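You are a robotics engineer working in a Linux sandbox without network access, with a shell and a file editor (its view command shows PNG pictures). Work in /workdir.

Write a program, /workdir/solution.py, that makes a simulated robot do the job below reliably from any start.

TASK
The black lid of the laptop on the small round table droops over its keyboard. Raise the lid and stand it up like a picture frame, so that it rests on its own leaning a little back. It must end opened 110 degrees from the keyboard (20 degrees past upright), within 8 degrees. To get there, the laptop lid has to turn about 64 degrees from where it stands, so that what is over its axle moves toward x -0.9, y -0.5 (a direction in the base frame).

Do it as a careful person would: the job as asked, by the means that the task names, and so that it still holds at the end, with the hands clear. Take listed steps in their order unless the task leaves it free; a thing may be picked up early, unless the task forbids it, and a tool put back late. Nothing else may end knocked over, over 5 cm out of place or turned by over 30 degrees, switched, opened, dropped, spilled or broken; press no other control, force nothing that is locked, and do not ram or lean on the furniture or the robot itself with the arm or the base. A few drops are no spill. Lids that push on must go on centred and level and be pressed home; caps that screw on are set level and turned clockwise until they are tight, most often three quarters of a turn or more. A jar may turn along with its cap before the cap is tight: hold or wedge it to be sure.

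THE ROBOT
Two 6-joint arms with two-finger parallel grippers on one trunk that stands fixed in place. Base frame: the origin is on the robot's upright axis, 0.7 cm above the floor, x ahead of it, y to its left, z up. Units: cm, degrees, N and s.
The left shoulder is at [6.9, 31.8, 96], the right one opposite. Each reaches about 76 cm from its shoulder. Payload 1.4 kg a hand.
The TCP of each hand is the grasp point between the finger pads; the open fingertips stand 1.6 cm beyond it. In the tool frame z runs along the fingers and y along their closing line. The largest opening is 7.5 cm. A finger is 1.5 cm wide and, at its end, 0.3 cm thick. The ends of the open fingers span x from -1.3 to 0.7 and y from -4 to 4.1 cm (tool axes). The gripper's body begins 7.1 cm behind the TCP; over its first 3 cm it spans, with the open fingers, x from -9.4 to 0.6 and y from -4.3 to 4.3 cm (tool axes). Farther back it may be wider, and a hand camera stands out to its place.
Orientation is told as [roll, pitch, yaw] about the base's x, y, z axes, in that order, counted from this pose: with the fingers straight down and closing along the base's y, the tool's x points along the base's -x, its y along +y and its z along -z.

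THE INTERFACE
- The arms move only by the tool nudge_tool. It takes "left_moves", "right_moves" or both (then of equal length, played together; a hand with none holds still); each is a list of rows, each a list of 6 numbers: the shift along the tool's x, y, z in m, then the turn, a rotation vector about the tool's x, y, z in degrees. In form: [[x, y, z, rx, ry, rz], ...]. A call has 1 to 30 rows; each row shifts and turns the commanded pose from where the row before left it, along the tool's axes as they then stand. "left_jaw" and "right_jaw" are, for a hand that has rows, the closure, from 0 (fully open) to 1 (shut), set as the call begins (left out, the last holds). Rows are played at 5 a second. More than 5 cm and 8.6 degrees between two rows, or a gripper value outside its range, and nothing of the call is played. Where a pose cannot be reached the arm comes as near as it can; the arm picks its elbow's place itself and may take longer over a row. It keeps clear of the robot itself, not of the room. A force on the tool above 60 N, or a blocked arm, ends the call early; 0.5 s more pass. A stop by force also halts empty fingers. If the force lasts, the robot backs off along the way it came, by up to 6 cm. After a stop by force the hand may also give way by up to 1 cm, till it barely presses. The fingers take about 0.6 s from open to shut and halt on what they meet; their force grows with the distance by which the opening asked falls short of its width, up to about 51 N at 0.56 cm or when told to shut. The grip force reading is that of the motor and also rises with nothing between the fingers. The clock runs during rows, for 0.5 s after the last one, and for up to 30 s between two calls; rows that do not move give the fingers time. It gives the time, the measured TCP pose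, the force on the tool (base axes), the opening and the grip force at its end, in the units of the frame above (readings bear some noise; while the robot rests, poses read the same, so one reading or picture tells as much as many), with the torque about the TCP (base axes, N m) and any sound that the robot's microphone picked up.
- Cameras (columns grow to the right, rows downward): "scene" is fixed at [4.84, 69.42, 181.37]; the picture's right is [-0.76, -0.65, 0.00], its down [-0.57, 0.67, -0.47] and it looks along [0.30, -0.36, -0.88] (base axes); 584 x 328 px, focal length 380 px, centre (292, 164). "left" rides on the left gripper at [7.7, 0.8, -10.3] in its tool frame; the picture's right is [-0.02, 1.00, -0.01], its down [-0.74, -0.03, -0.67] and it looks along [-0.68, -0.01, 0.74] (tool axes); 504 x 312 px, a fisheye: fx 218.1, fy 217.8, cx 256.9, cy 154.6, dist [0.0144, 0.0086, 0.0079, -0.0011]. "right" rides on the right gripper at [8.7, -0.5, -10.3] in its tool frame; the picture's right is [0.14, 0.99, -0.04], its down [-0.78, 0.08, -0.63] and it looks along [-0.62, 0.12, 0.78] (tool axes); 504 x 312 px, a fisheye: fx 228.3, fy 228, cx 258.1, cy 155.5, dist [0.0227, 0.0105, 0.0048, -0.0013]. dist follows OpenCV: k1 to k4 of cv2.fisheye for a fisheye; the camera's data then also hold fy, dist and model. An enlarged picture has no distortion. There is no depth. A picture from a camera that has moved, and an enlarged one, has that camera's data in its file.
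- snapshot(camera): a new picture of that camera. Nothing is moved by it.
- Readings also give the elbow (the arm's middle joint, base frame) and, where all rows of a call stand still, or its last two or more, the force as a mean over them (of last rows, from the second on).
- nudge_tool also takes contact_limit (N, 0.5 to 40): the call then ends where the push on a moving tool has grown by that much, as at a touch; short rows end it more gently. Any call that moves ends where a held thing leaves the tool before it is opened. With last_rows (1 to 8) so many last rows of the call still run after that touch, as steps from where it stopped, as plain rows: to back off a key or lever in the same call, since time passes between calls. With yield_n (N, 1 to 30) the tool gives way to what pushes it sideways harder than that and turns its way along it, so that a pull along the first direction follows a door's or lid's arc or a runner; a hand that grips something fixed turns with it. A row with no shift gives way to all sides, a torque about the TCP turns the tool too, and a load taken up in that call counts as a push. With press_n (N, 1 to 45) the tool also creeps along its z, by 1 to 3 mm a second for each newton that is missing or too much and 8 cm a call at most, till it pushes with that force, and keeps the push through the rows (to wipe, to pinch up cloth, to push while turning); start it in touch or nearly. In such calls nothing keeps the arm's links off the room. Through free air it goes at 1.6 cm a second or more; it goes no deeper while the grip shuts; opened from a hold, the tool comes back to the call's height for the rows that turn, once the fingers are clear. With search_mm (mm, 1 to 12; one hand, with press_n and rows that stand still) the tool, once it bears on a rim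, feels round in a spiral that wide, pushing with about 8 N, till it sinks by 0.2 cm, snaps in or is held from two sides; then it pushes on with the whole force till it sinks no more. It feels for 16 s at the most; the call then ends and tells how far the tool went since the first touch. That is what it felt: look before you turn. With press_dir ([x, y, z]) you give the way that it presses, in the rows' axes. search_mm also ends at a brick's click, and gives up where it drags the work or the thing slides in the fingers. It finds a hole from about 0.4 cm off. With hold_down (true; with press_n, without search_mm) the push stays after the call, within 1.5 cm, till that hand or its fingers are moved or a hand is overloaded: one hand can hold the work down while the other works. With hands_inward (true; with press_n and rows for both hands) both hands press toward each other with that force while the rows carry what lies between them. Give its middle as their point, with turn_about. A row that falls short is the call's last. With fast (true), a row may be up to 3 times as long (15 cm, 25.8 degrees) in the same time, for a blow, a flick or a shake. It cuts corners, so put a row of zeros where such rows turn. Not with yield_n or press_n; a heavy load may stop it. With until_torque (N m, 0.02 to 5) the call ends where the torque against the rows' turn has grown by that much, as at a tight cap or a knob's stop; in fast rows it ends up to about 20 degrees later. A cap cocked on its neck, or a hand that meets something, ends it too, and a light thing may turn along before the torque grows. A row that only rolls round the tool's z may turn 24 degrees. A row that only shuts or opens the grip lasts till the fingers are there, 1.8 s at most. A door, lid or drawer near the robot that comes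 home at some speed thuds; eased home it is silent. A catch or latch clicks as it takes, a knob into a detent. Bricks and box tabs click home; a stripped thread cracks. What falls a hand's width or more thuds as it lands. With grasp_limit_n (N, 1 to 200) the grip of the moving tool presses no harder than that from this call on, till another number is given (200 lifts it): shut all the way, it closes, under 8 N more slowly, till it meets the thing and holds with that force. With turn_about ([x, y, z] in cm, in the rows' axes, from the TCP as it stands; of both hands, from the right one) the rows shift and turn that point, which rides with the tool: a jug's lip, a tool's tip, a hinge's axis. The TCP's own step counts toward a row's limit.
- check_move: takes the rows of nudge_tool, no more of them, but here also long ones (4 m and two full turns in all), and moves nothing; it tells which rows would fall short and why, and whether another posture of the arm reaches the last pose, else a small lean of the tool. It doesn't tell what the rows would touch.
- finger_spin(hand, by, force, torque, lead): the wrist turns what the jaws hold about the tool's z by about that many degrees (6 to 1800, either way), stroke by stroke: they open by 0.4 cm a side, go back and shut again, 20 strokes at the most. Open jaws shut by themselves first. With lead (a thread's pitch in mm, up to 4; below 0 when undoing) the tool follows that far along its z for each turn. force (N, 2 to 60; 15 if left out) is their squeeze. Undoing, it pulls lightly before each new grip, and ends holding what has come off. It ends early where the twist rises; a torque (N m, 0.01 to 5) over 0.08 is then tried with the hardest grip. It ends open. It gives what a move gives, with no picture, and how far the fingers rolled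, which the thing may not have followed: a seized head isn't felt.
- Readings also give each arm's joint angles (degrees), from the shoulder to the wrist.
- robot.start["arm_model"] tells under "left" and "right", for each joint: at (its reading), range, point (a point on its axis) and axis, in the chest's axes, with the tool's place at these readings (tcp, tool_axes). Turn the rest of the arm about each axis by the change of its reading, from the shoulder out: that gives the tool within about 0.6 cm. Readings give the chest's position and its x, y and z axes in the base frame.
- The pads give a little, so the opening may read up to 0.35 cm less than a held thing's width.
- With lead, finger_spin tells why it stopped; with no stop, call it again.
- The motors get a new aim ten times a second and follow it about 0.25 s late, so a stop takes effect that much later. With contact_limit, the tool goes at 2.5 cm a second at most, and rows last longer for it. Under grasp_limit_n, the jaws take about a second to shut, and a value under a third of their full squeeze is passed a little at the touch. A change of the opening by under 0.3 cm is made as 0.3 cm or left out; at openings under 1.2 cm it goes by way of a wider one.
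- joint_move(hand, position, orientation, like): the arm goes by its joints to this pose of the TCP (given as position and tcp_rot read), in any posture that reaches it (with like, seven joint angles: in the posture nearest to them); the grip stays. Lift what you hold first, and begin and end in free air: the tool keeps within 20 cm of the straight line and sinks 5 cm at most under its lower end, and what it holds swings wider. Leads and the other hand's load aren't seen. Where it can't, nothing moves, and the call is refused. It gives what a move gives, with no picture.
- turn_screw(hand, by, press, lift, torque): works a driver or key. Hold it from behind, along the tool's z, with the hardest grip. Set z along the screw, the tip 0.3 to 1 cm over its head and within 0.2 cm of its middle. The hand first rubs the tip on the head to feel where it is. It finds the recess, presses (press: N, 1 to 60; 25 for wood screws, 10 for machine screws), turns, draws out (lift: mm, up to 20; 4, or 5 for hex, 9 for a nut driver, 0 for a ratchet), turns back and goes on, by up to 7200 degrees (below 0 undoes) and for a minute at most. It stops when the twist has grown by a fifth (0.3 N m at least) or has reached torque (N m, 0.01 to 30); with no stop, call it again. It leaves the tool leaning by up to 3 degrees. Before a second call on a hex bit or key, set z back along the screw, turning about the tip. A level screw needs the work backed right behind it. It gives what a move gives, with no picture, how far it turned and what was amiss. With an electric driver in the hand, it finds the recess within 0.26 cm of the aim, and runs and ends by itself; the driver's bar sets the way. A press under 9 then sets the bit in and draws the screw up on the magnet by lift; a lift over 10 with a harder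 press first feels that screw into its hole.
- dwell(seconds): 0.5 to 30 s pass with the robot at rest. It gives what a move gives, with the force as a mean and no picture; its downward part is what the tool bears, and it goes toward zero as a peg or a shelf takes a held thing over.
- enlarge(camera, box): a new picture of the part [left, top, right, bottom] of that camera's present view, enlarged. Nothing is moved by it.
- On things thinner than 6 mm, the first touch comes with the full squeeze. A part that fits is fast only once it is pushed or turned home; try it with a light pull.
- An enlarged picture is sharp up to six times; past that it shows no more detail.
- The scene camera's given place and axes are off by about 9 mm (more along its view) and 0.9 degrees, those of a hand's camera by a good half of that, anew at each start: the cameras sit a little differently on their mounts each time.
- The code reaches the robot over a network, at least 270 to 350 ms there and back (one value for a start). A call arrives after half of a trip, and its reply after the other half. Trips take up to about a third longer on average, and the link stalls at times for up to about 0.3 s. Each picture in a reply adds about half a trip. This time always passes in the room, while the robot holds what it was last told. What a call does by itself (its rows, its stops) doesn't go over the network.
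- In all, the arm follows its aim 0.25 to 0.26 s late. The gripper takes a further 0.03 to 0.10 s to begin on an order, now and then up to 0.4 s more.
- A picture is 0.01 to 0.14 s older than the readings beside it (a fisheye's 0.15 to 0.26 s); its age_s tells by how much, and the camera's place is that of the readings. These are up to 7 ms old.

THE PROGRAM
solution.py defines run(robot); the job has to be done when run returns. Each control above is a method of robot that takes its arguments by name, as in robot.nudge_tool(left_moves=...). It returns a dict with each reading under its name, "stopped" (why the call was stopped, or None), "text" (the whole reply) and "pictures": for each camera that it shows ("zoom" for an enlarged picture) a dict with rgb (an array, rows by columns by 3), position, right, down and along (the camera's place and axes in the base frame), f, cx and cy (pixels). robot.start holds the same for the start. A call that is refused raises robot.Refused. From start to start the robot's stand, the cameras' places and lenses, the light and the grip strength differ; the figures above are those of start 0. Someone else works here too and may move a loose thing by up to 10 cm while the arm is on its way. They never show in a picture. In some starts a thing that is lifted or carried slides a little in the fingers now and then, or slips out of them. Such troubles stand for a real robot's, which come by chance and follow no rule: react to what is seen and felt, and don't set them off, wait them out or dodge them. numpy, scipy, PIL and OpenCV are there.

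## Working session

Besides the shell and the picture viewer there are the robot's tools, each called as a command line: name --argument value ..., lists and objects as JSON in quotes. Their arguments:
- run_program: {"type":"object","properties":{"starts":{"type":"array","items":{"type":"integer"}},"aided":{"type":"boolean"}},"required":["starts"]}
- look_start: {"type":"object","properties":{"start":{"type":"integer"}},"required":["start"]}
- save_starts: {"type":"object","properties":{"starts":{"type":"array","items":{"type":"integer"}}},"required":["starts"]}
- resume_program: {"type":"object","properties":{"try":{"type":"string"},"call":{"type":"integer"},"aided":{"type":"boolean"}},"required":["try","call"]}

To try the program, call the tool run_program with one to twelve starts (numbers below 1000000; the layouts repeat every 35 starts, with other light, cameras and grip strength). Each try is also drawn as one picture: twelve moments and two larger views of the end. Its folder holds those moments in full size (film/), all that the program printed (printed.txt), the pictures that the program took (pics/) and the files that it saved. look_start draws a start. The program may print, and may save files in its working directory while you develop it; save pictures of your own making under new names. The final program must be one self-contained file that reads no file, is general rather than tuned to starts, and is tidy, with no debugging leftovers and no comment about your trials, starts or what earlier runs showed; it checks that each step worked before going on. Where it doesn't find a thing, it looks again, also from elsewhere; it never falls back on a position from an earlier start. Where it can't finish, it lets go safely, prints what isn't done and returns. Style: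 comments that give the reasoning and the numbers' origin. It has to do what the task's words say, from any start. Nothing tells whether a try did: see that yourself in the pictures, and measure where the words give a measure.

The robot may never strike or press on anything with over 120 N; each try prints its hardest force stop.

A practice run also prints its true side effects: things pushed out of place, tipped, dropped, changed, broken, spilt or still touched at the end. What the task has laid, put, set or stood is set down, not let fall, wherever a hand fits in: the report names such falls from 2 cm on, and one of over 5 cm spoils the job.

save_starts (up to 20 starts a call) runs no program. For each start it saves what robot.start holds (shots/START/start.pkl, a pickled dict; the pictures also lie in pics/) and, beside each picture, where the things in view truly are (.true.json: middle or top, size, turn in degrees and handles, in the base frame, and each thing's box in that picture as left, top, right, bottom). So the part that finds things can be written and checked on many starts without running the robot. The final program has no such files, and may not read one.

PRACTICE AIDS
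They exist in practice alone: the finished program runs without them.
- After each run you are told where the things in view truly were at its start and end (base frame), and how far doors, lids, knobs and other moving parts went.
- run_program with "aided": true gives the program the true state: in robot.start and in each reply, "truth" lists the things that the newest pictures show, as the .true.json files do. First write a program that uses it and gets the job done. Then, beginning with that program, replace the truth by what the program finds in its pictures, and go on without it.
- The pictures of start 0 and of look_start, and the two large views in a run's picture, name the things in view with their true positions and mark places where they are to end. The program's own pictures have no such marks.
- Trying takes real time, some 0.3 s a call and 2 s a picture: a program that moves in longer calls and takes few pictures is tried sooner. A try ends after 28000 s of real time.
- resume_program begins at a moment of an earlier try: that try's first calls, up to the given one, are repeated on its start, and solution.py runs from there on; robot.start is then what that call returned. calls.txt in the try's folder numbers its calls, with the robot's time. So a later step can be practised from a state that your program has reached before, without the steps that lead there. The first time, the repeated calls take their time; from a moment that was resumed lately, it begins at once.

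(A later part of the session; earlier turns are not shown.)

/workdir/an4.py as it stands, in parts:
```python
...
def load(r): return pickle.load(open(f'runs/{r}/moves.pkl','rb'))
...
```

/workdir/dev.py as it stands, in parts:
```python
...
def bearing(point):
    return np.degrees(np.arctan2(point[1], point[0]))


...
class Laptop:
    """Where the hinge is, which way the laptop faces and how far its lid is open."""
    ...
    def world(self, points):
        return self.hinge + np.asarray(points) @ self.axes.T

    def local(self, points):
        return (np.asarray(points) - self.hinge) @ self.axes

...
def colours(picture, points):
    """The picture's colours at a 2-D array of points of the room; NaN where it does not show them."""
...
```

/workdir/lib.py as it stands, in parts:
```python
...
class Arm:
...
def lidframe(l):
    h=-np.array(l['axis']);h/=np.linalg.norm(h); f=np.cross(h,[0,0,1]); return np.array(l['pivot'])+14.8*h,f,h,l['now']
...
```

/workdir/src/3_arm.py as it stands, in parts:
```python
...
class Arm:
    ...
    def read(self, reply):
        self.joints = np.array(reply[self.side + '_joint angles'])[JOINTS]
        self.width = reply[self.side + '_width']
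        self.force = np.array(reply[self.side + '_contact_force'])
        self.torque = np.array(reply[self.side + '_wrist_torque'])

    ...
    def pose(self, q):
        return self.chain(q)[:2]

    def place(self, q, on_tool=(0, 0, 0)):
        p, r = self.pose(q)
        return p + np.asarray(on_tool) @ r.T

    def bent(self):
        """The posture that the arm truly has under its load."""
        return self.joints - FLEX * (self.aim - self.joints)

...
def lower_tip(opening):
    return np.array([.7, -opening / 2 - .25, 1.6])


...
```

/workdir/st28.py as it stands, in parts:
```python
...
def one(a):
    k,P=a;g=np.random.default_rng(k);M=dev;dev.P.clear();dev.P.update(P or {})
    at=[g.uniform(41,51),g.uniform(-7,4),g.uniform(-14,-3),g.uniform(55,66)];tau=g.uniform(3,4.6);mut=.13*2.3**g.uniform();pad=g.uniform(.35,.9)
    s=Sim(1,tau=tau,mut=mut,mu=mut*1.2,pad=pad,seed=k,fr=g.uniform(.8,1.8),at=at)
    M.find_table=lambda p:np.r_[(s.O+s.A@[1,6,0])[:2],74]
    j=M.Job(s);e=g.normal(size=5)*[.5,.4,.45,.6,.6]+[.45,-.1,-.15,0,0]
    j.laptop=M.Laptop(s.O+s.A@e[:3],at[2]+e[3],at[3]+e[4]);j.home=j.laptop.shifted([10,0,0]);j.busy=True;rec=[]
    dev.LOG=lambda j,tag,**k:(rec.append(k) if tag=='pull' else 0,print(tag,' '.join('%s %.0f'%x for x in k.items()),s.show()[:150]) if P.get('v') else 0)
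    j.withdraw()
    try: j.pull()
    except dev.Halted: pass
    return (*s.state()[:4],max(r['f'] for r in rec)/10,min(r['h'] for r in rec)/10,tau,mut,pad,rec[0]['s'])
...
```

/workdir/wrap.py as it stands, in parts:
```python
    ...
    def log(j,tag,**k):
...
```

```bash
cd /workdir && B="kf=8,cf=.5,kh=8,ff=.1"; sed -i 's/s.show()\[:150\]/__import__("re").sub(r"@\\[.*?\\]|\\.(?=[ \\]])|left|ight","",s.show()).replace("  "," ")[:150]/' st28.py; python st28.py "[dict($B,v=1)]" "[4]" | cut -c1-200 | head -16;  python st28.py "[dict($B,v=1)]" "[13]" | cut -c1-200 | head -12
```

```text
{'kf': 8, 'cf': 0.5, 'kh': 8, 'ff': 0.1, 'v': 1} ok 0 slide -6.7 yaw 3.3 end  tipslip 1 1 4:56/-7/3t
seated st -1 f 168 h -118 z -1 th 55.9 d(0.0 -0.0) yaw -0.0 tilt 0.0 rf1>base [ 0  0 -12]
straddled skew 59 est 56 r 224 th 55.9 d(0.0 -0.0) yaw -0.1 tilt 0.0 f0>lid [-4 -0 -2] rf1>base [ 1 -0 -25]
pull s 56 T 0 est 56 r 224 f 4 h -2 z -0 th 55.9 d(0.0 -0.0) yaw -0.1 tilt 0.0 f0>lid [-6 1 -2] rf1>base [ 0 -0 -24]
pull s 56 T 5 est 57 r 222 f 15 h -8 z -1 th 55.9 d(-0.5 -0.1) yaw 0.8 tilt 0.0 f0>lid [-7 0 -4] rf1>base [ 0 -0 -24]
pull s 58 T 9 est 60 r 215 f 23 h -12 z -1 th 55.9 d(-1.9 -0.3) yaw 3.8 tilt 0.0 f0>lid [-16 -1 -6] f1>lid [10 1 -7] rf1>base [ 0 -0 -23]
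pull s 55 T 8 est 61 r 215 f 23 h -12 z -1 th 56.0 d(-2.0 -0.3) yaw 4.0 tilt 0.0 f0>lid [-17 -0 -3] f1>lid [10 1 -7] rf1>base [ 0 -0 -22]
pull s 54 T 13 est 68 r 201 f 27 h -24 z -16 th 56.0 d(-5.0 -0.7) yaw 1.8 tilt 0.0 rf1>table [ -0 -0 -21] f0>lid [-19 -1 -5] f1>lid [14 0 -9]
ease est 69 th 56.1 d(-5.2 -0.6) yaw 2.3 tilt 0.0 rf1>table [ -0  0 -22] f0>lid [-16  0  2] f1>lid [13 1 -8]
ease est 69 th 56.1 d(-5.2 -0.6) yaw 2.3 tilt 0.0 rf1>table [ -0  0 -23] f0>lid [-11  1  2] f1>lid [ 9 0 -6]
off  th 55.8 d(-6.7 -0.8) yaw 3.4 tilt 0.0 rf1>table [ -0  0 -22]
4:t4.0 m0.18 p0.79 s56
{'kf': 8, 'cf': 0.5, 'kh': 8, 'ff': 0.1, 'v': 1} ok 0 slide 0.0 yaw -0.0 end  tipslip 1 1 13:59/0/-0t
seated st -1 f 166 h -116 z -2 th 57.9 d(0.0 -0.0) yaw 0.0 tilt 0.0 rf1>base [ 0  0 -12]
straddled skew 56 est 57 r 226 th 57.9 d(0.0 -0.0) yaw -0.0 tilt 0.0 f0>lid [-4 -0 -2] rf1>base [ 1  0 -25]
pull s 54 T 0 est 57 r 226 f 7 h -2 z 0 th 57.9 d(0.0 -0.0) yaw -0.0 tilt 0.0 f0>lid [-6 1 -2] rf1>base [ 0 -0 -26]
pull s 56 T 5 est 57 r 226 f 20 h -7 z 0 th 58.0 d(0.0 -0.0) yaw -0.0 tilt 0.0 f0>lid [-13  1 -4] f1>lid [ 4 0 -3] rf1>base [ 0 -0 -24]
pull s 56 T 10 est 57 r 226 f 32 h -15 z 0 th 58.1 d(0.0 -0.0) yaw -0.0 tilt 0.0 f0>lid [-20  0 -6] f1>lid [ 9 0 -6] rf1>base [ 0 -0 -23]
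ease est 57 th 58.1 d(0.0 -0.0) yaw -0.0 tilt 0.0 f0>lid [-13  0 -6] f1>lid [ 5 -0 -3] rf1>base [ -0 -0 -22]
ease est 57 th 58.1 d(0.0 -0.0) yaw -0.0 tilt 0.0 f0>lid [-12  1 -3] f1>lid [ 6 -0 -3] rf1>base [ -0  0 -22]
off  th 58.8 d(0.0 -0.0) yaw -0.0 tilt 0.0 rf1>base [ -0 -0 -21]
13:t3.1 m0.29 p0.69 s54
```

```bash
cd /workdir && sed -n 6,10p sim.py | cut -c1-300; sed -n 63,76p sim.py | cut -c1-240; grep -n "option" sim.py | cut -c1-300
```

```text
def finger(s):
    V=[]
    for z,xs,t0,t1 in [(1.6,(.7,-.6),0,.25),(0,(.7,-2),0,.55),(-2,(.7,-3.8),0,1.1),(-4,(.7,-6),0,2.),(-6.3,(.7,-9.4),0,2.8)]:
        V.append([(x,s*t,z) for x in xs for t in (t0,t1)])
    return [np.array(V[i]+V[i+1])/100 for i in range(4)]
    def play(s,goal,T):
        n=max(1,int(T/.02));q0={k:a.q.copy() for k,a in s.arms.items()}
        for i in range(n):
            for k,a in s.arms.items():
                a.q=q0[k]+(goal.get(k,q0[k])-q0[k])*(i+1)/n
                s.d.ctrl[s.ai[k]]=np.radians(a.q-a.at+s.off[k])
                s.w[k]+=np.clip(s.wg[k]-s.w[k],-.25,.25);j=s.m.actuator(k+'jaw');s.d.ctrl[j.id]=s.w[k]/200;j.forcerange[:]=[-2*s.gl[k],2*s.gl[k]]
            mujoco.mj_step(s.m,s.d,10)
            for (g1,g2),fr in zip(s.d.contact.geom,s.d.contact.frame):
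                for g in(g1,g2):
                    if g in s.tipg:
                        k,mu=s.tipg[g];s.m.geom_friction[g,0]=s.pad*.75 if k=='right' and abs(s.d.body(k+'tool').xmat[2::3]@fr[:3])>.76 else mu if abs(s.d.body(k+'tool').xmat[1::3]@fr[:3])>.65 else .02
        for (a,b),F in s.contacts().items(): s.hits[a,b]=max(s.hits.get((a,b),0),np.linalg.norm(F[0]))
        s.maxtilt=max(s.maxtilt,s.state()[4])
42:        xml=f'''<mujoco><compiler angle="radian"/><option timestep=".002" integrator="implicitfast" cone="elliptic" impratio="10" noslip_iterations="3"/>
```

```bash
cd /workdir && cat > an21.py <<'EOF'
# per real pull: stance, pitch under load, most torque, the tip's true slip on the laptop, the laptop's slide and twist
import pickle,sys,glob,numpy as np,dev
from lib import lidframe
def lap(t):
    O,f,h,th=lidframe(t);return dev.Laptop(O,dev.bearing(f),th)
rows=[]
for d in sorted(sum((glob.glob(f'runs/{p}*') for p in sys.argv[1:]),[])):
    try: st,M=pickle.load(open(d+'/moves.pkl','rb'));log=[l or 'x' for l in open(d+'/log.txt').read().splitlines()]
    except Exception: continue
    R=dev.Arm(st,'right');v=[]
    for n,l in enumerate(log):
        w=l.split()
        if w[0]=='seated': stance=w[2]
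        if w[0]=='pull':
            m=[m for m in M if m['line']==n][-1];r=m['calls'][-1][1]
            if r.get('lid') and 'right' in m['goals']:
                L=lap(r['lid']);R.read(r);R.aim=m['goals']['right']
                if not v: L0=L
                v.append((np.degrees(np.arcsin(-R.pose(R.bent())[1][2,2])),int(w[2]),int(w[4]),L.angle,*L.local(R.place(R.bent(),dev.lower_tip(0)))[:2],L0.local(L.world(dev.CENTRE))[0]-dev.CENTRE[0],L.yaw-L0.yaw))
        elif v:
            v=np.array(v);rows.append((stance,v[:,0].min(),'%s s%.0f T%.0f %.0f>%.0f slip %.1f %.1f sl %.1f y%.0f'%(d[6:].replace('_start',':'),v[0,1],v[:,2].max(),v[0,3],v[-1,3],v[:,4].max()-v[0,4],v[:,5].min()-v[0,5],v[:,6].min(),v[:,7].max())));v=[]
for r in sorted(rows): print(r[0],'p%.0f'%r[1],r[2].replace('-0.0','0').replace('0.0','0'))
EOF
python an21.py 049 054
```

```text
-1 p43 54:97 s16 T20 67>67 slip 5.7 -1.3 sl -5.3 y5
-1 p47 54:97 s24 T32 65>67 slip 0.2 -0.4 sl -2.2 y8
-1 p49 54:97 s32 T34 63>65 slip 0.1 -0.3 sl -2.4 y8
-1 p50 49:86 s58 T29 62>62 slip 0 -0.3 sl -1.6 y5
-1 p51 54:97 s41 T37 62>63 slip 0.2 -0.4 sl -2.6 y8
-1 p51 49:81 s57 T20 71>113 slip 0.1 -0.1 sl 0 y0
-1 p51 49:84 s54 T17 70>113 slip 0.1 -0.2 sl 0 y0
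-1 p51 54:88 s16 T12 97>110 slip 0 0 sl 0 y0
-1 p52 49:82 s29 T17 84>110 slip 0.2 -0.1 sl 0 y0
-1 p52 49:86 s46 T30 60>109 slip 0.1 -0.3 sl -1.1 y7
-1 p52 54:97 s50 T38 62>62 slip 0.2 -0.3 sl -2.8 y7
-1 p52 54:101 s66 T29 69>74 slip 0.1 0 sl 0 y0
-1 p54 54:95 s49 T22 64>110 slip 0 -0.3 sl 0 y0
-1 p54 49:85 s57 T43 62>63 slip 3.1 -2.0 sl -6.2 y14
-1 p54 54:86 s40 T29 68>110 slip 0.1 -0.2 sl -1.0 y5
-1 p55 54:87 s67 T31 63>64 slip 0.2 -0.6 sl -3.8 y14
-1 p55 54:101 s15 T14 96>111 slip 0 0 sl 0 y0
-1 p55 49:73 s64 T27 58>60 slip 0.1 -0.1 sl 0 y0
-1 p57 49:78 s52 T30 68>112 slip 0.1 -0.3 sl 0 y0
-1 p57 54:90 s58 T30 64>64 slip 0.1 -0.2 sl -1.3 y4
-1 p58 54:92 s56 T7 71>85 slip 0 -0.1 sl 0 y0
-1 p58 54:92 s17 T0 100>114 slip 0 -0.1 sl 0 y0
-1 p58 49:73 s58 T51 58>110 slip 0 0 sl 0 y0
-1 p59 54:98 s36 T46 64>104 slip 0.1 -0.2 sl -1.8 y6
-1 p60 54:98 s48 T41 64>64 slip 0.3 -0.2 sl -2.7 y8
-1 p60 49:75 s37 T48 60>107 slip 0.1 -0.4 sl -0.2 y1
-1 p61 54:98 s5 T14 105>110 slip 0.1 -0.1 sl -0.1 y1
-1 p61 49:85 s36 T35 63>111 slip 1.1 -0.5 sl -1.9 y5
-1 p61 54:91 s43 T54 55>108 slip 0.1 -0.3 sl -2.4 y8
-1 p62 54:87 s43 T22 63>109 slip 0.1 -0.1 sl -0.6 y5
-1 p62 54:90 s34 T34 64>107 slip 0 -0.1 sl -1.7 y7
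-1 p62 54:91 s50 T38 54>55 slip 0.1 -0.1 sl -2.2 y5
0 p23 49:70 s35 T20 46>110 slip 0.6 -0.3 sl -0.3 y0
0 p23 49:89 s34 T12 47>110 slip 0 0 sl 0 y0
0 p23 49:82 s65 T27 69>85 slip 0.1 -0.1 sl -0.3 y0
0 p24 49:80 s53 T32 69>112 slip 0.2 -0.2 sl 0 y0
0 p24 54:103 s69 T42 62>110 slip 0.2 -0.3 sl 0 y0
0 p25 54:88 s57 T43 67>96 slip 0.6 -0.1 sl 0 y0
0 p25 49:83 s56 T23 65>111 slip 0.1 -0.2 sl 0 y0
0 p26 54:100 s54 T35 64>112 slip 0.4 -0.3 sl -1.1 y3
```

```bash
cd /workdir && cat > sh2.py <<'EOF'
import pickle,sys,numpy as np,dev,cv2
from scipy.spatial.transform import Rotation
# per run: first, last-before-guide and last top-down view (camera slips taken out), 5 cm grid
rows=[]
for a in sys.argv[2:]:
    d,c=a.split(':');data=[x for x in pickle.load(open('runs/'+d+'/data.pkl','rb')) if len(x['views'])==3]
    H=dev.Laptop.of(data[1]['fit']);f,h=np.mgrid[35:9:-.1,14:-26:-.1];ims=[]
    far=max(range(len(data)),key=lambda i:(-H.local(data[i]['fit'][:3])[0])+.3*i*(data[i]['fit'][4]>100))
    for x in(data[1],data[far],data[-1]):
        s=x['slips'][list(x['views']).index(c)];pv=x['views'][c][0];p=H.world(np.dstack([f,h,0*f-1.]))
        p=(p-pv-s[3:6])@Rotation.from_rotvec(s[:3],degrees=True).as_matrix()+pv
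        im=np.nan_to_num(dev.colours(x['pics'][c],p)).clip(0,255).astype(np.uint8).copy()
        for u in range(0,260,50):
            for v in range(40,400,50): cv2.circle(im,(v,u),1,(0,255,255),-1)
        cv2.putText(im,d[9:],(3,12),0,.45,(0,255,0),1);ims.append(im)
    rows.append(np.hstack(ims))
cv2.imwrite(sys.argv[1],np.vstack(rows)[...,::-1])
EOF
python sh2.py pics/c.png 054_start86:right 054_start90:right 054_start98:right 054_start87:right 054_start95:right
```

```text
(no output)
```

View /workdir/pics/c.png

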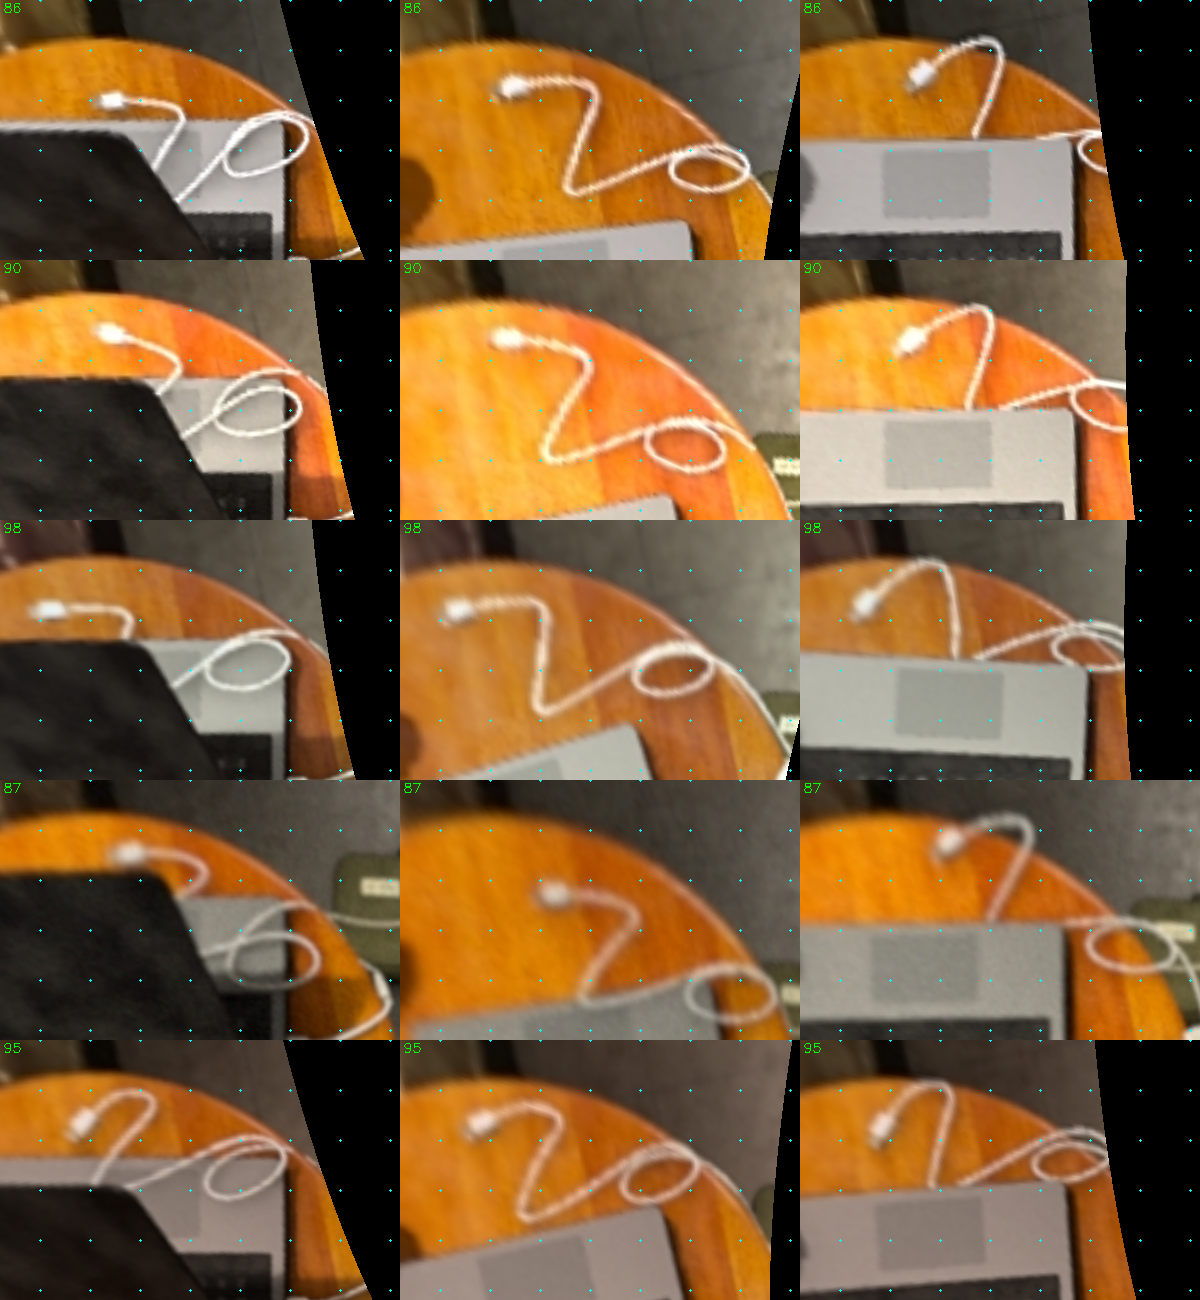

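```bash
cd /workdir && python - <<'EOF'
import pickle,glob,numpy as np,dev,json,os
k=0
for d in sorted(glob.glob('runs/04[2-9]*')+glob.glob('runs/05*')):
    try: D=pickle.load(open(d+'/data.pkl','rb'));H=dev.Laptop.of(D[0]['true'])
    except Exception: continue
    o=[]
    for i,x in enumerate(D):
        p=[th for t in x.get('things',[]) for th in t or [] if th['name']=='usb plug']
        if p:
            if not k: print(p[0]);k=1
            s=' '.join('%.1f'%v for v in H.local(p[0]['centre']))+' t%.0f'%p[0].get('turn',np.nan)
            if not o or o[-1][1]!=s: o.append((i,s))
    if len(o)>0: print(d[5:],len(D),o)
EOF
```

```text
{'name': 'usb plug', 'centre': [68.7, 56.1, 75.1], 'size': [3.4, 1.5, 0.8], 'yaw': 97.0, 'tilt': 0, 'foot_top_z': [74.7, 75.5]}
042_start42 8 [(2, '27.6 7.3 -1.1 tnan')]
042_start45 23 [(2, '28.3 10.2 -1.1 tnan'), (4, '28.4 10.1 -1.1 tnan'), (11, '27.7 6.0 -1.1 tnan'), (12, '25.4 1.9 -1.1 tnan')]
042_start51 16 [(2, '25.2 3.3 -1.0 tnan'), (4, '25.2 3.4 -1.0 tnan'), (6, '25.3 3.4 -1.1 tnan'), (8, '25.2 3.4 -1.1 tnan'), (10, '25.3 3.3 -1.1 tnan')]
042_start57 55 [(2, '28.0 3.4 -1.1 tnan'), (6, '28.0 3.5 -1.1 tnan'), (8, '28.0 3.6 -1.1 tnan'), (9, '27.5 3.0 -1.1 tnan'), (12, '27.6 2.9 -1.1 tnan'), (15, '28.9 1.7 -1.1 tnan')]
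042_start68 12 [(2, '27.6 8.7 -1.1 tnan'), (4, '27.7 8.7 -1.1 tnan'), (8, '27.7 8.7 -1.0 tnan')]
045_start42 6 [(2, '27.6 7.3 -1.1 tnan')]
045_start45 11 [(2, '28.3 10.2 -1.1 tnan'), (4, '28.4 10.2 -1.1 tnan')]
045_start57 18 [(2, '28.0 3.4 -1.1 tnan'), (6, '28.0 3.5 -1.1 tnan')]
045_start58 27 [(2, '26.2 4.1 -1.0 tnan'), (4, '26.4 4.2 -1.0 tnan'), (6, '26.3 4.2 -1.1 tnan'), (10, '24.8 1.8 -1.1 tnan'), (12, '24.7 1.7 -1.1 tnan'), (24, '23.7 0.3 -1.1 tnan')]
046_start45 12 [(2, '28.3 10.2 -1.1 tnan'), (4, '28.4 10.2 -1.1 tnan')]
046_start57 12 [(2, '28.0 3.4 -1.1 tnan'), (6, '28.1 3.6 -1.1 tnan'), (8, '28.0 3.6 -1.1 tnan')]
046_start58 16 [(2, '26.2 4.1 -1.0 tnan'), (4, '26.3 4.2 -1.0 tnan'), (6, '26.2 4.1 -1.1 tnan')]
047_start45 14 [(2, '28.3 10.2 -1.1 tnan'), (4, '28.4 10.1 -1.1 tnan')]
047_start58 14 [(2, '26.2 4.1 -1.0 tnan'), (4, '26.4 4.2 -1.0 tnan'), (6, '26.3 4.2 -1.0 tnan')]
047_start70 12 [(4, '24.9 5.4 -1.1 tnan'), (6, '24.7 5.2 -1.1 tnan')]
047_start71 6 [(2, '24.3 6.5 -1.1 tnan')]
047_start72 6 [(2, '28.5 1.7 -1.0 tnan'), (4, '28.5 1.8 -1.0 tnan')]
047_start73 19 [(2, '27.2 3.8 -1.0 tnan'), (3, '8.0 -26.3 -3.8 tnan'), (4, '11.4 -24.8 -30.1 tnan'), (5, '7.0 -25.3 -5.3 tnan'), (9, '5.3 -26.1 -5.1 tnan'), (10, '11.5 -24.8 -31.2 tnan'), (11, '5.4 -25.3 -5.3 tnan'), (13, '6.7 -25.7 -5.3 tnan'), (14, '11.8 -25.0 -30.7 tnan'), (15, '4.1 -26.4 -4.7 tnan')]
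047_start74 10 [(2, '25.3 5.2 -1.0 tnan'), (4, '25.5 5.1 -1.1 tnan')]
047_start75 14 [(2, '27.9 9.2 -1.0 tnan'), (4, '27.4 8.4 -1.0 tnan'), (8, '26.9 6.0 -0.7 tnan')]
047_start76 6 [(2, '26.3 3.6 -1.1 tnan')]
047_start77 14 [(2, '27.7 7.3 -1.1 tnan'), (4, '27.6 7.3 -1.1 tnan'), (6, '27.3 7.3 -1.1 tnan'), (8, '27.1 7.1 -1.1 tnan')]
047_start78 12 [(2, '26.7 7.9 -1.1 tnan')]
047_start79 12 [(2, '26.1 7.6 -1.0 tnan'), (4, '26.3 7.4 -1.0 tnan')]
048_start75 4 [(2, '27.9 9.2 -1.0 tnan')]
049_start73 18 [(2, '27.2 3.8 -1.0 tnan')]
049_start75 10 [(2, '27.9 9.2 -1.0 tnan')]
049_start78 10 [(2, '26.7 7.9 -1.1 tnan')]
049_start80 6 [(2, '28.3 10.1 -1.1 tnan')]
049_start81 6 [(2, '26.0 9.5 -1.1 tnan')]
049_start82 18 [(2, '29.8 9.8 -1.1 tnan')]
049_start83 6 [(2, '27.3 9.3 -1.1 tnan')]
049_start84 6 [(2, '28.4 7.5 -1.1 tnan')]
049_start85 14 [(2, '26.1 8.4 -1.1 tnan')]
049_start86 14 [(2, '25.2 3.4 -1.0 tnan')]
049_start89 12 [(2, '27.3 2.9 -1.1 tnan')]
051_start98 18 [(2, '26.2 9.3 -1.1 tnan'), (6, '31.2 4.7 -1.1 tnan'), (8, '31.1 4.7 -1.1 tnan')]
054_start100 4 [(2, '27.8 7.6 -1.1 tnan')]
054_start101 10 [(2, '26.0 5.2 -1.1 tnan'), (4, '26.0 5.3 -1.1 tnan'), (8, '26.0 5.4 -1.1 tnan')]
054_start103 6 [(2, '27.6 8.7 -1.1 tnan'), (4, '27.7 8.6 -1.1 tnan')]
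054_start86 14 [(2, '25.2 3.4 -1.0 tnan'), (4, '25.3 3.4 -1.0 tnan'), (6, '26.5 3.3 -1.1 tnan'), (8, '26.5 3.2 -1.1 tnan')]
054_start87 12 [(2, '27.6 1.2 -1.1 tnan'), (4, '27.6 1.3 -1.1 tnan'), (6, '28.0 1.7 -1.1 tnan'), (8, '23.5 -1.6 -1.1 tnan')]
054_start88 9 [(2, '27.7 0.9 -1.0 tnan')]
054_start90 12 [(2, '27.7 2.9 -1.0 tnan'), (6, '27.8 2.8 -1.1 tnan'), (8, '27.6 2.9 -1.1 tnan')]
054_start91 14 [(2, '24.8 4.3 -1.0 tnan'), (6, '24.8 4.2 -1.1 tnan'), (8, '24.8 4.2 -1.0 tnan')]
054_start92 8 [(2, '27.9 3.4 -1.1 tnan')]
054_start95 12 [(2, '26.5 5.6 -1.1 tnan'), (6, '26.7 5.8 -1.1 tnan')]
054_start97 16 [(2, '27.6 7.4 -1.1 tnan'), (4, '27.6 7.3 -1.1 tnan')]
054_start98 14 [(2, '26.2 9.3 -1.1 tnan'), (4, '26.3 8.7 -1.1 tnan'), (6, '26.2 8.4 -1.1 tnan')]
```

```bash
cd /workdir && cat rs.py | head -40; for s in 86 90 98 87; do tail -1 runs/054_start$s/calls.txt; done; grep -n "guide\|pinched\|straddled" runs/054_start86/log.txt | tail -12 | cut -c1-70; python an14.py 054_start86 92 200 | tail -22 | cut -c1-110
```

```text
import sys; sys.path.insert(0,'/workdir')
import pickle, numpy as np, dev
from lib import truth, lidframe
S=lambda v,d=0:' '.join(f'%.{d}f'%x for x in v)
def job(robot,run,k):
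    """Job in the state right after sight number k (from 0) of that run"""
    st,M=pickle.load(open(f'/workdir/runs/{run}/moves.pkl','rb'));D=pickle.load(open(f'/workdir/runs/{run}/data.pkl','rb'))
    lines=open(f'/workdir/runs/{run}/log.txt').read().split('\n');ln=[i for i,l in enumerate(lines) if l.startswith('sight')][k]
    class Px:
        start=dict(st,pictures={})
        def __getattr__(s,n): return getattr(robot,n)
    dev.find_table=lambda p:np.r_[50,0,74.];j=dev.Job(Px())
    m=next(m for m in M if m['line']>ln)
    for a in(j.left,j.right): a.aim,a.joints=m['before'][a.side];a.width=0
    j.laptop=dev.Laptop.of(D[k]['fit'][:len(j.laptop.numbers())]);j.home=dev.Laptop.of(D[k]['home'][:len(j.laptop.numbers())]);j.slips=dict(zip(D[1]['views'],D[1]['slips']))
    j.laptop=j.laptop.opened(j.laptop.angle);j.busy=True
    return j
def true(robot,j):
    for c in('scene','left','right'):
        t=truth(robot.snapshot(camera=c),'laptop lid')
        if t:break
    O,f,h,th=lidframe(t);return dev.Laptop(O,dev.bearing(f),th)
def show(robot,j):
    L=true(robot,j);return '%.1f(%s)%.0f'%(L.angle,S(j.home.local(L.world(dev.CENTRE))-dev.CENTRE,1),L.yaw-j.home.yaw)
def verbose(): dev.LOG=lambda j,tag,**k:tag!='sight' and print(tag,' '.join('%s %.0f'%x for x in k.items()),'w%.1f'%j.left.width)
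253 449.2 s snapshot
220 393.6 s snapshot
255 462.5 s snapshot
219 383.2 s snapshot
26:straddled skew 73 est 63 r 245 w7.5 0.0 F [-2.  3.  4.] [ 2. -0. 11
38:straddled skew 68 est 62 r 243 w7.5 0.0 F [ 7. -1.  7.] [-3. -1. 14
73:straddled skew 44 est 67 r 211 w7.5 0.0 F [0. 2. 2.] [ 1. -1. 27.]
95:straddled skew 2 est 115 r 214 w7.5 0.0 F [ 5. -5.  2.] [4. 1. 3.]
96:pinched  w0.5 0.0 F [-3.  2.  1.] [3. 1. 2.]
97:guide l0 -0 l1 -0 l2 -1 l3 -2 l4 4 l5 -0 lag 9 w0.5 0.0 F [-3.  3. 
98:guide l0 -0 l1 -0 l2 -1 l3 -1 l4 3 l5 -0 lag 5 w0.5 0.0 F [-6.  5. 
99:guide l0 -0 l1 -0 l2 -1 l3 -0 l4 2 l5 -1 lag 5 w0.5 0.0 F [-1. -1. 
100:guide l0 -0 l1 -1 l2 -1 l3 -0 l4 1 l5 -1 lag 2 w0.5 0.0 F [-6.  3.
101:guide l0 -0 l1 -0 l2 -1 l3 0 l4 0 l5 -0 lag 5 w0.5 0.0 F [-11.   9
102:guide l0 -0 l1 -1 l2 -1 l3 -0 l4 -0 l5 -0 lag 3 w0.5 0.0 F [-6.  6
195 sight 111(-12 -2)6 err [ | lid 111 tilt -0 roll -0 -11.5 -1.8 y6 | tip 1.7 -23.5 35.7 | cable 0 0 0
196 sight 111(-12 -2)6 err [ | lid 111 tilt -0 roll -0 -11.5 -1.8 y6 | tip 1.7 -23.5 35.7 | cable 0 0 0
197 sight 111(-12 -2)6 err [ | lid 111 tilt -0 roll -0 -11.5 -1.8 y6 | tip 1.7 -23.5 35.7 | cable 0 0 0
198 sight 111(-12 -2)6 err [ | lid 111 tilt -0 roll -0 -11.5 -1.8 y6 | tip 1.7 -23.5 35.7 | cable 0 0 0
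199 straddled skew 2 est 115 | lid 111 tilt -0 roll -0 -11.5 -1.8 y6 | tip 1.7 -23.5 35.7 | cable 0 0 0
200 straddled skew 2 est 115 | lid 111 tilt -0 roll -0 -11.5 -1.8 y6 | tip 1.7 -23.5 35.7 | cable -1.4 -3.3 -1
201 straddled skew 2 est 115 | lid 112 tilt -0 roll -0 -11.9 -1.8 y6 | tip 2.1 -23.4 35.7 | cable 0 0 0
202 pinched w0.5 0.0 F [-3. | lid 112 tilt -0 roll -0 -13.1 -1.8 y6 | tip 3.0 -23.5 35.7 | cable -1.4 -3.3 -1.
203 pinched w0.5 0.0 F [-3. | lid 112 tilt -0 roll -0 -11.8 -1.7 y6 | tip 1.7 -23.5 35.7 | cable -1.4 -3.3 -1.
204 guide l0 -0 l1 -0 | lid 112 tilt -0 roll -0 -9.4 -0.7 y6 | tip -0.6 -24.3 35.7 | cable -1.3 -3.4 -1.4
205 guide l0 -0 l1 -0 | lid 112 tilt -0 roll -0 -8.2 -0.4 y5 | tip -1.6 -24.6 35.7 | cable -1.2 -3.5 -1.4
206 guide l0 -0 l1 -0 | lid 112 tilt -0 roll -0 -6.7 0 y4 | tip -2.5 -25.2 35.7 | cable -0.9 -3.7 -1.5
207 guide l0 -0 l1 -1 | lid 112 tilt -0 roll -0 -5.3 0.3 y3 | tip -3.5 -25.6 35.7 | cable 0 -3.9 -1.6
208 guide l0 -0 l1 -0 | lid 112 tilt -0 roll -0 -3.8 0.7 y1 | tip -4.2 -26.5 35.7 | cable 0.9 -4.2 -1.6
209 guide l0 -0 l1 -1 | lid 112 tilt -0 roll -0 -2.2 1.0 y1 | tip -5.5 -26.9 35.7 | cable 1.7 -4.2 -1.8
210 off w7.5 0.0 F [ | lid 112 tilt -0 roll -0 -2.2 1.0 y1 | tip -5.5 -26.9 35.7 | cable 1.7 -4.2 -1.8
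211 off w7.5 0.0 F [ | lid 112 tilt -0 roll -0 -2.2 1.0 y1 | tip -5.5 -26.9 35.7 | cable 1.7 -4.2 -1.8
212 off w7.5 0.0 F [ | lid 112 tilt -0 roll -0 -2.2 1.0 y1 | tip -5.5 -26.9 35.7 | cable 0 0 0
213 sight 112(-2 1)1 err [ | lid 112 tilt -0 roll -0 -2.2 1.0 y1 | tip -1.8 -25.3 36.3 | cable 0 0 0
214 sight 112(-2 1)1 err [ | lid 112 tilt -0 roll -0 -2.2 1.0 y1 | tip 2.7 -23.1 36.9 | cable 0 0 0
215 sight 112(-2 1)1 err [ | lid 112 tilt -0 roll -0 -2.2 1.0 y1 | tip 2.7 -23.1 37.0 | cable 0 0 0
216 sight 112(-2 1)1 err [ | lid 112 tilt -0 roll -0 -2.2 1.0 y1 | tip 2.7 -23.1 37.0 | cable 0 0 0
```

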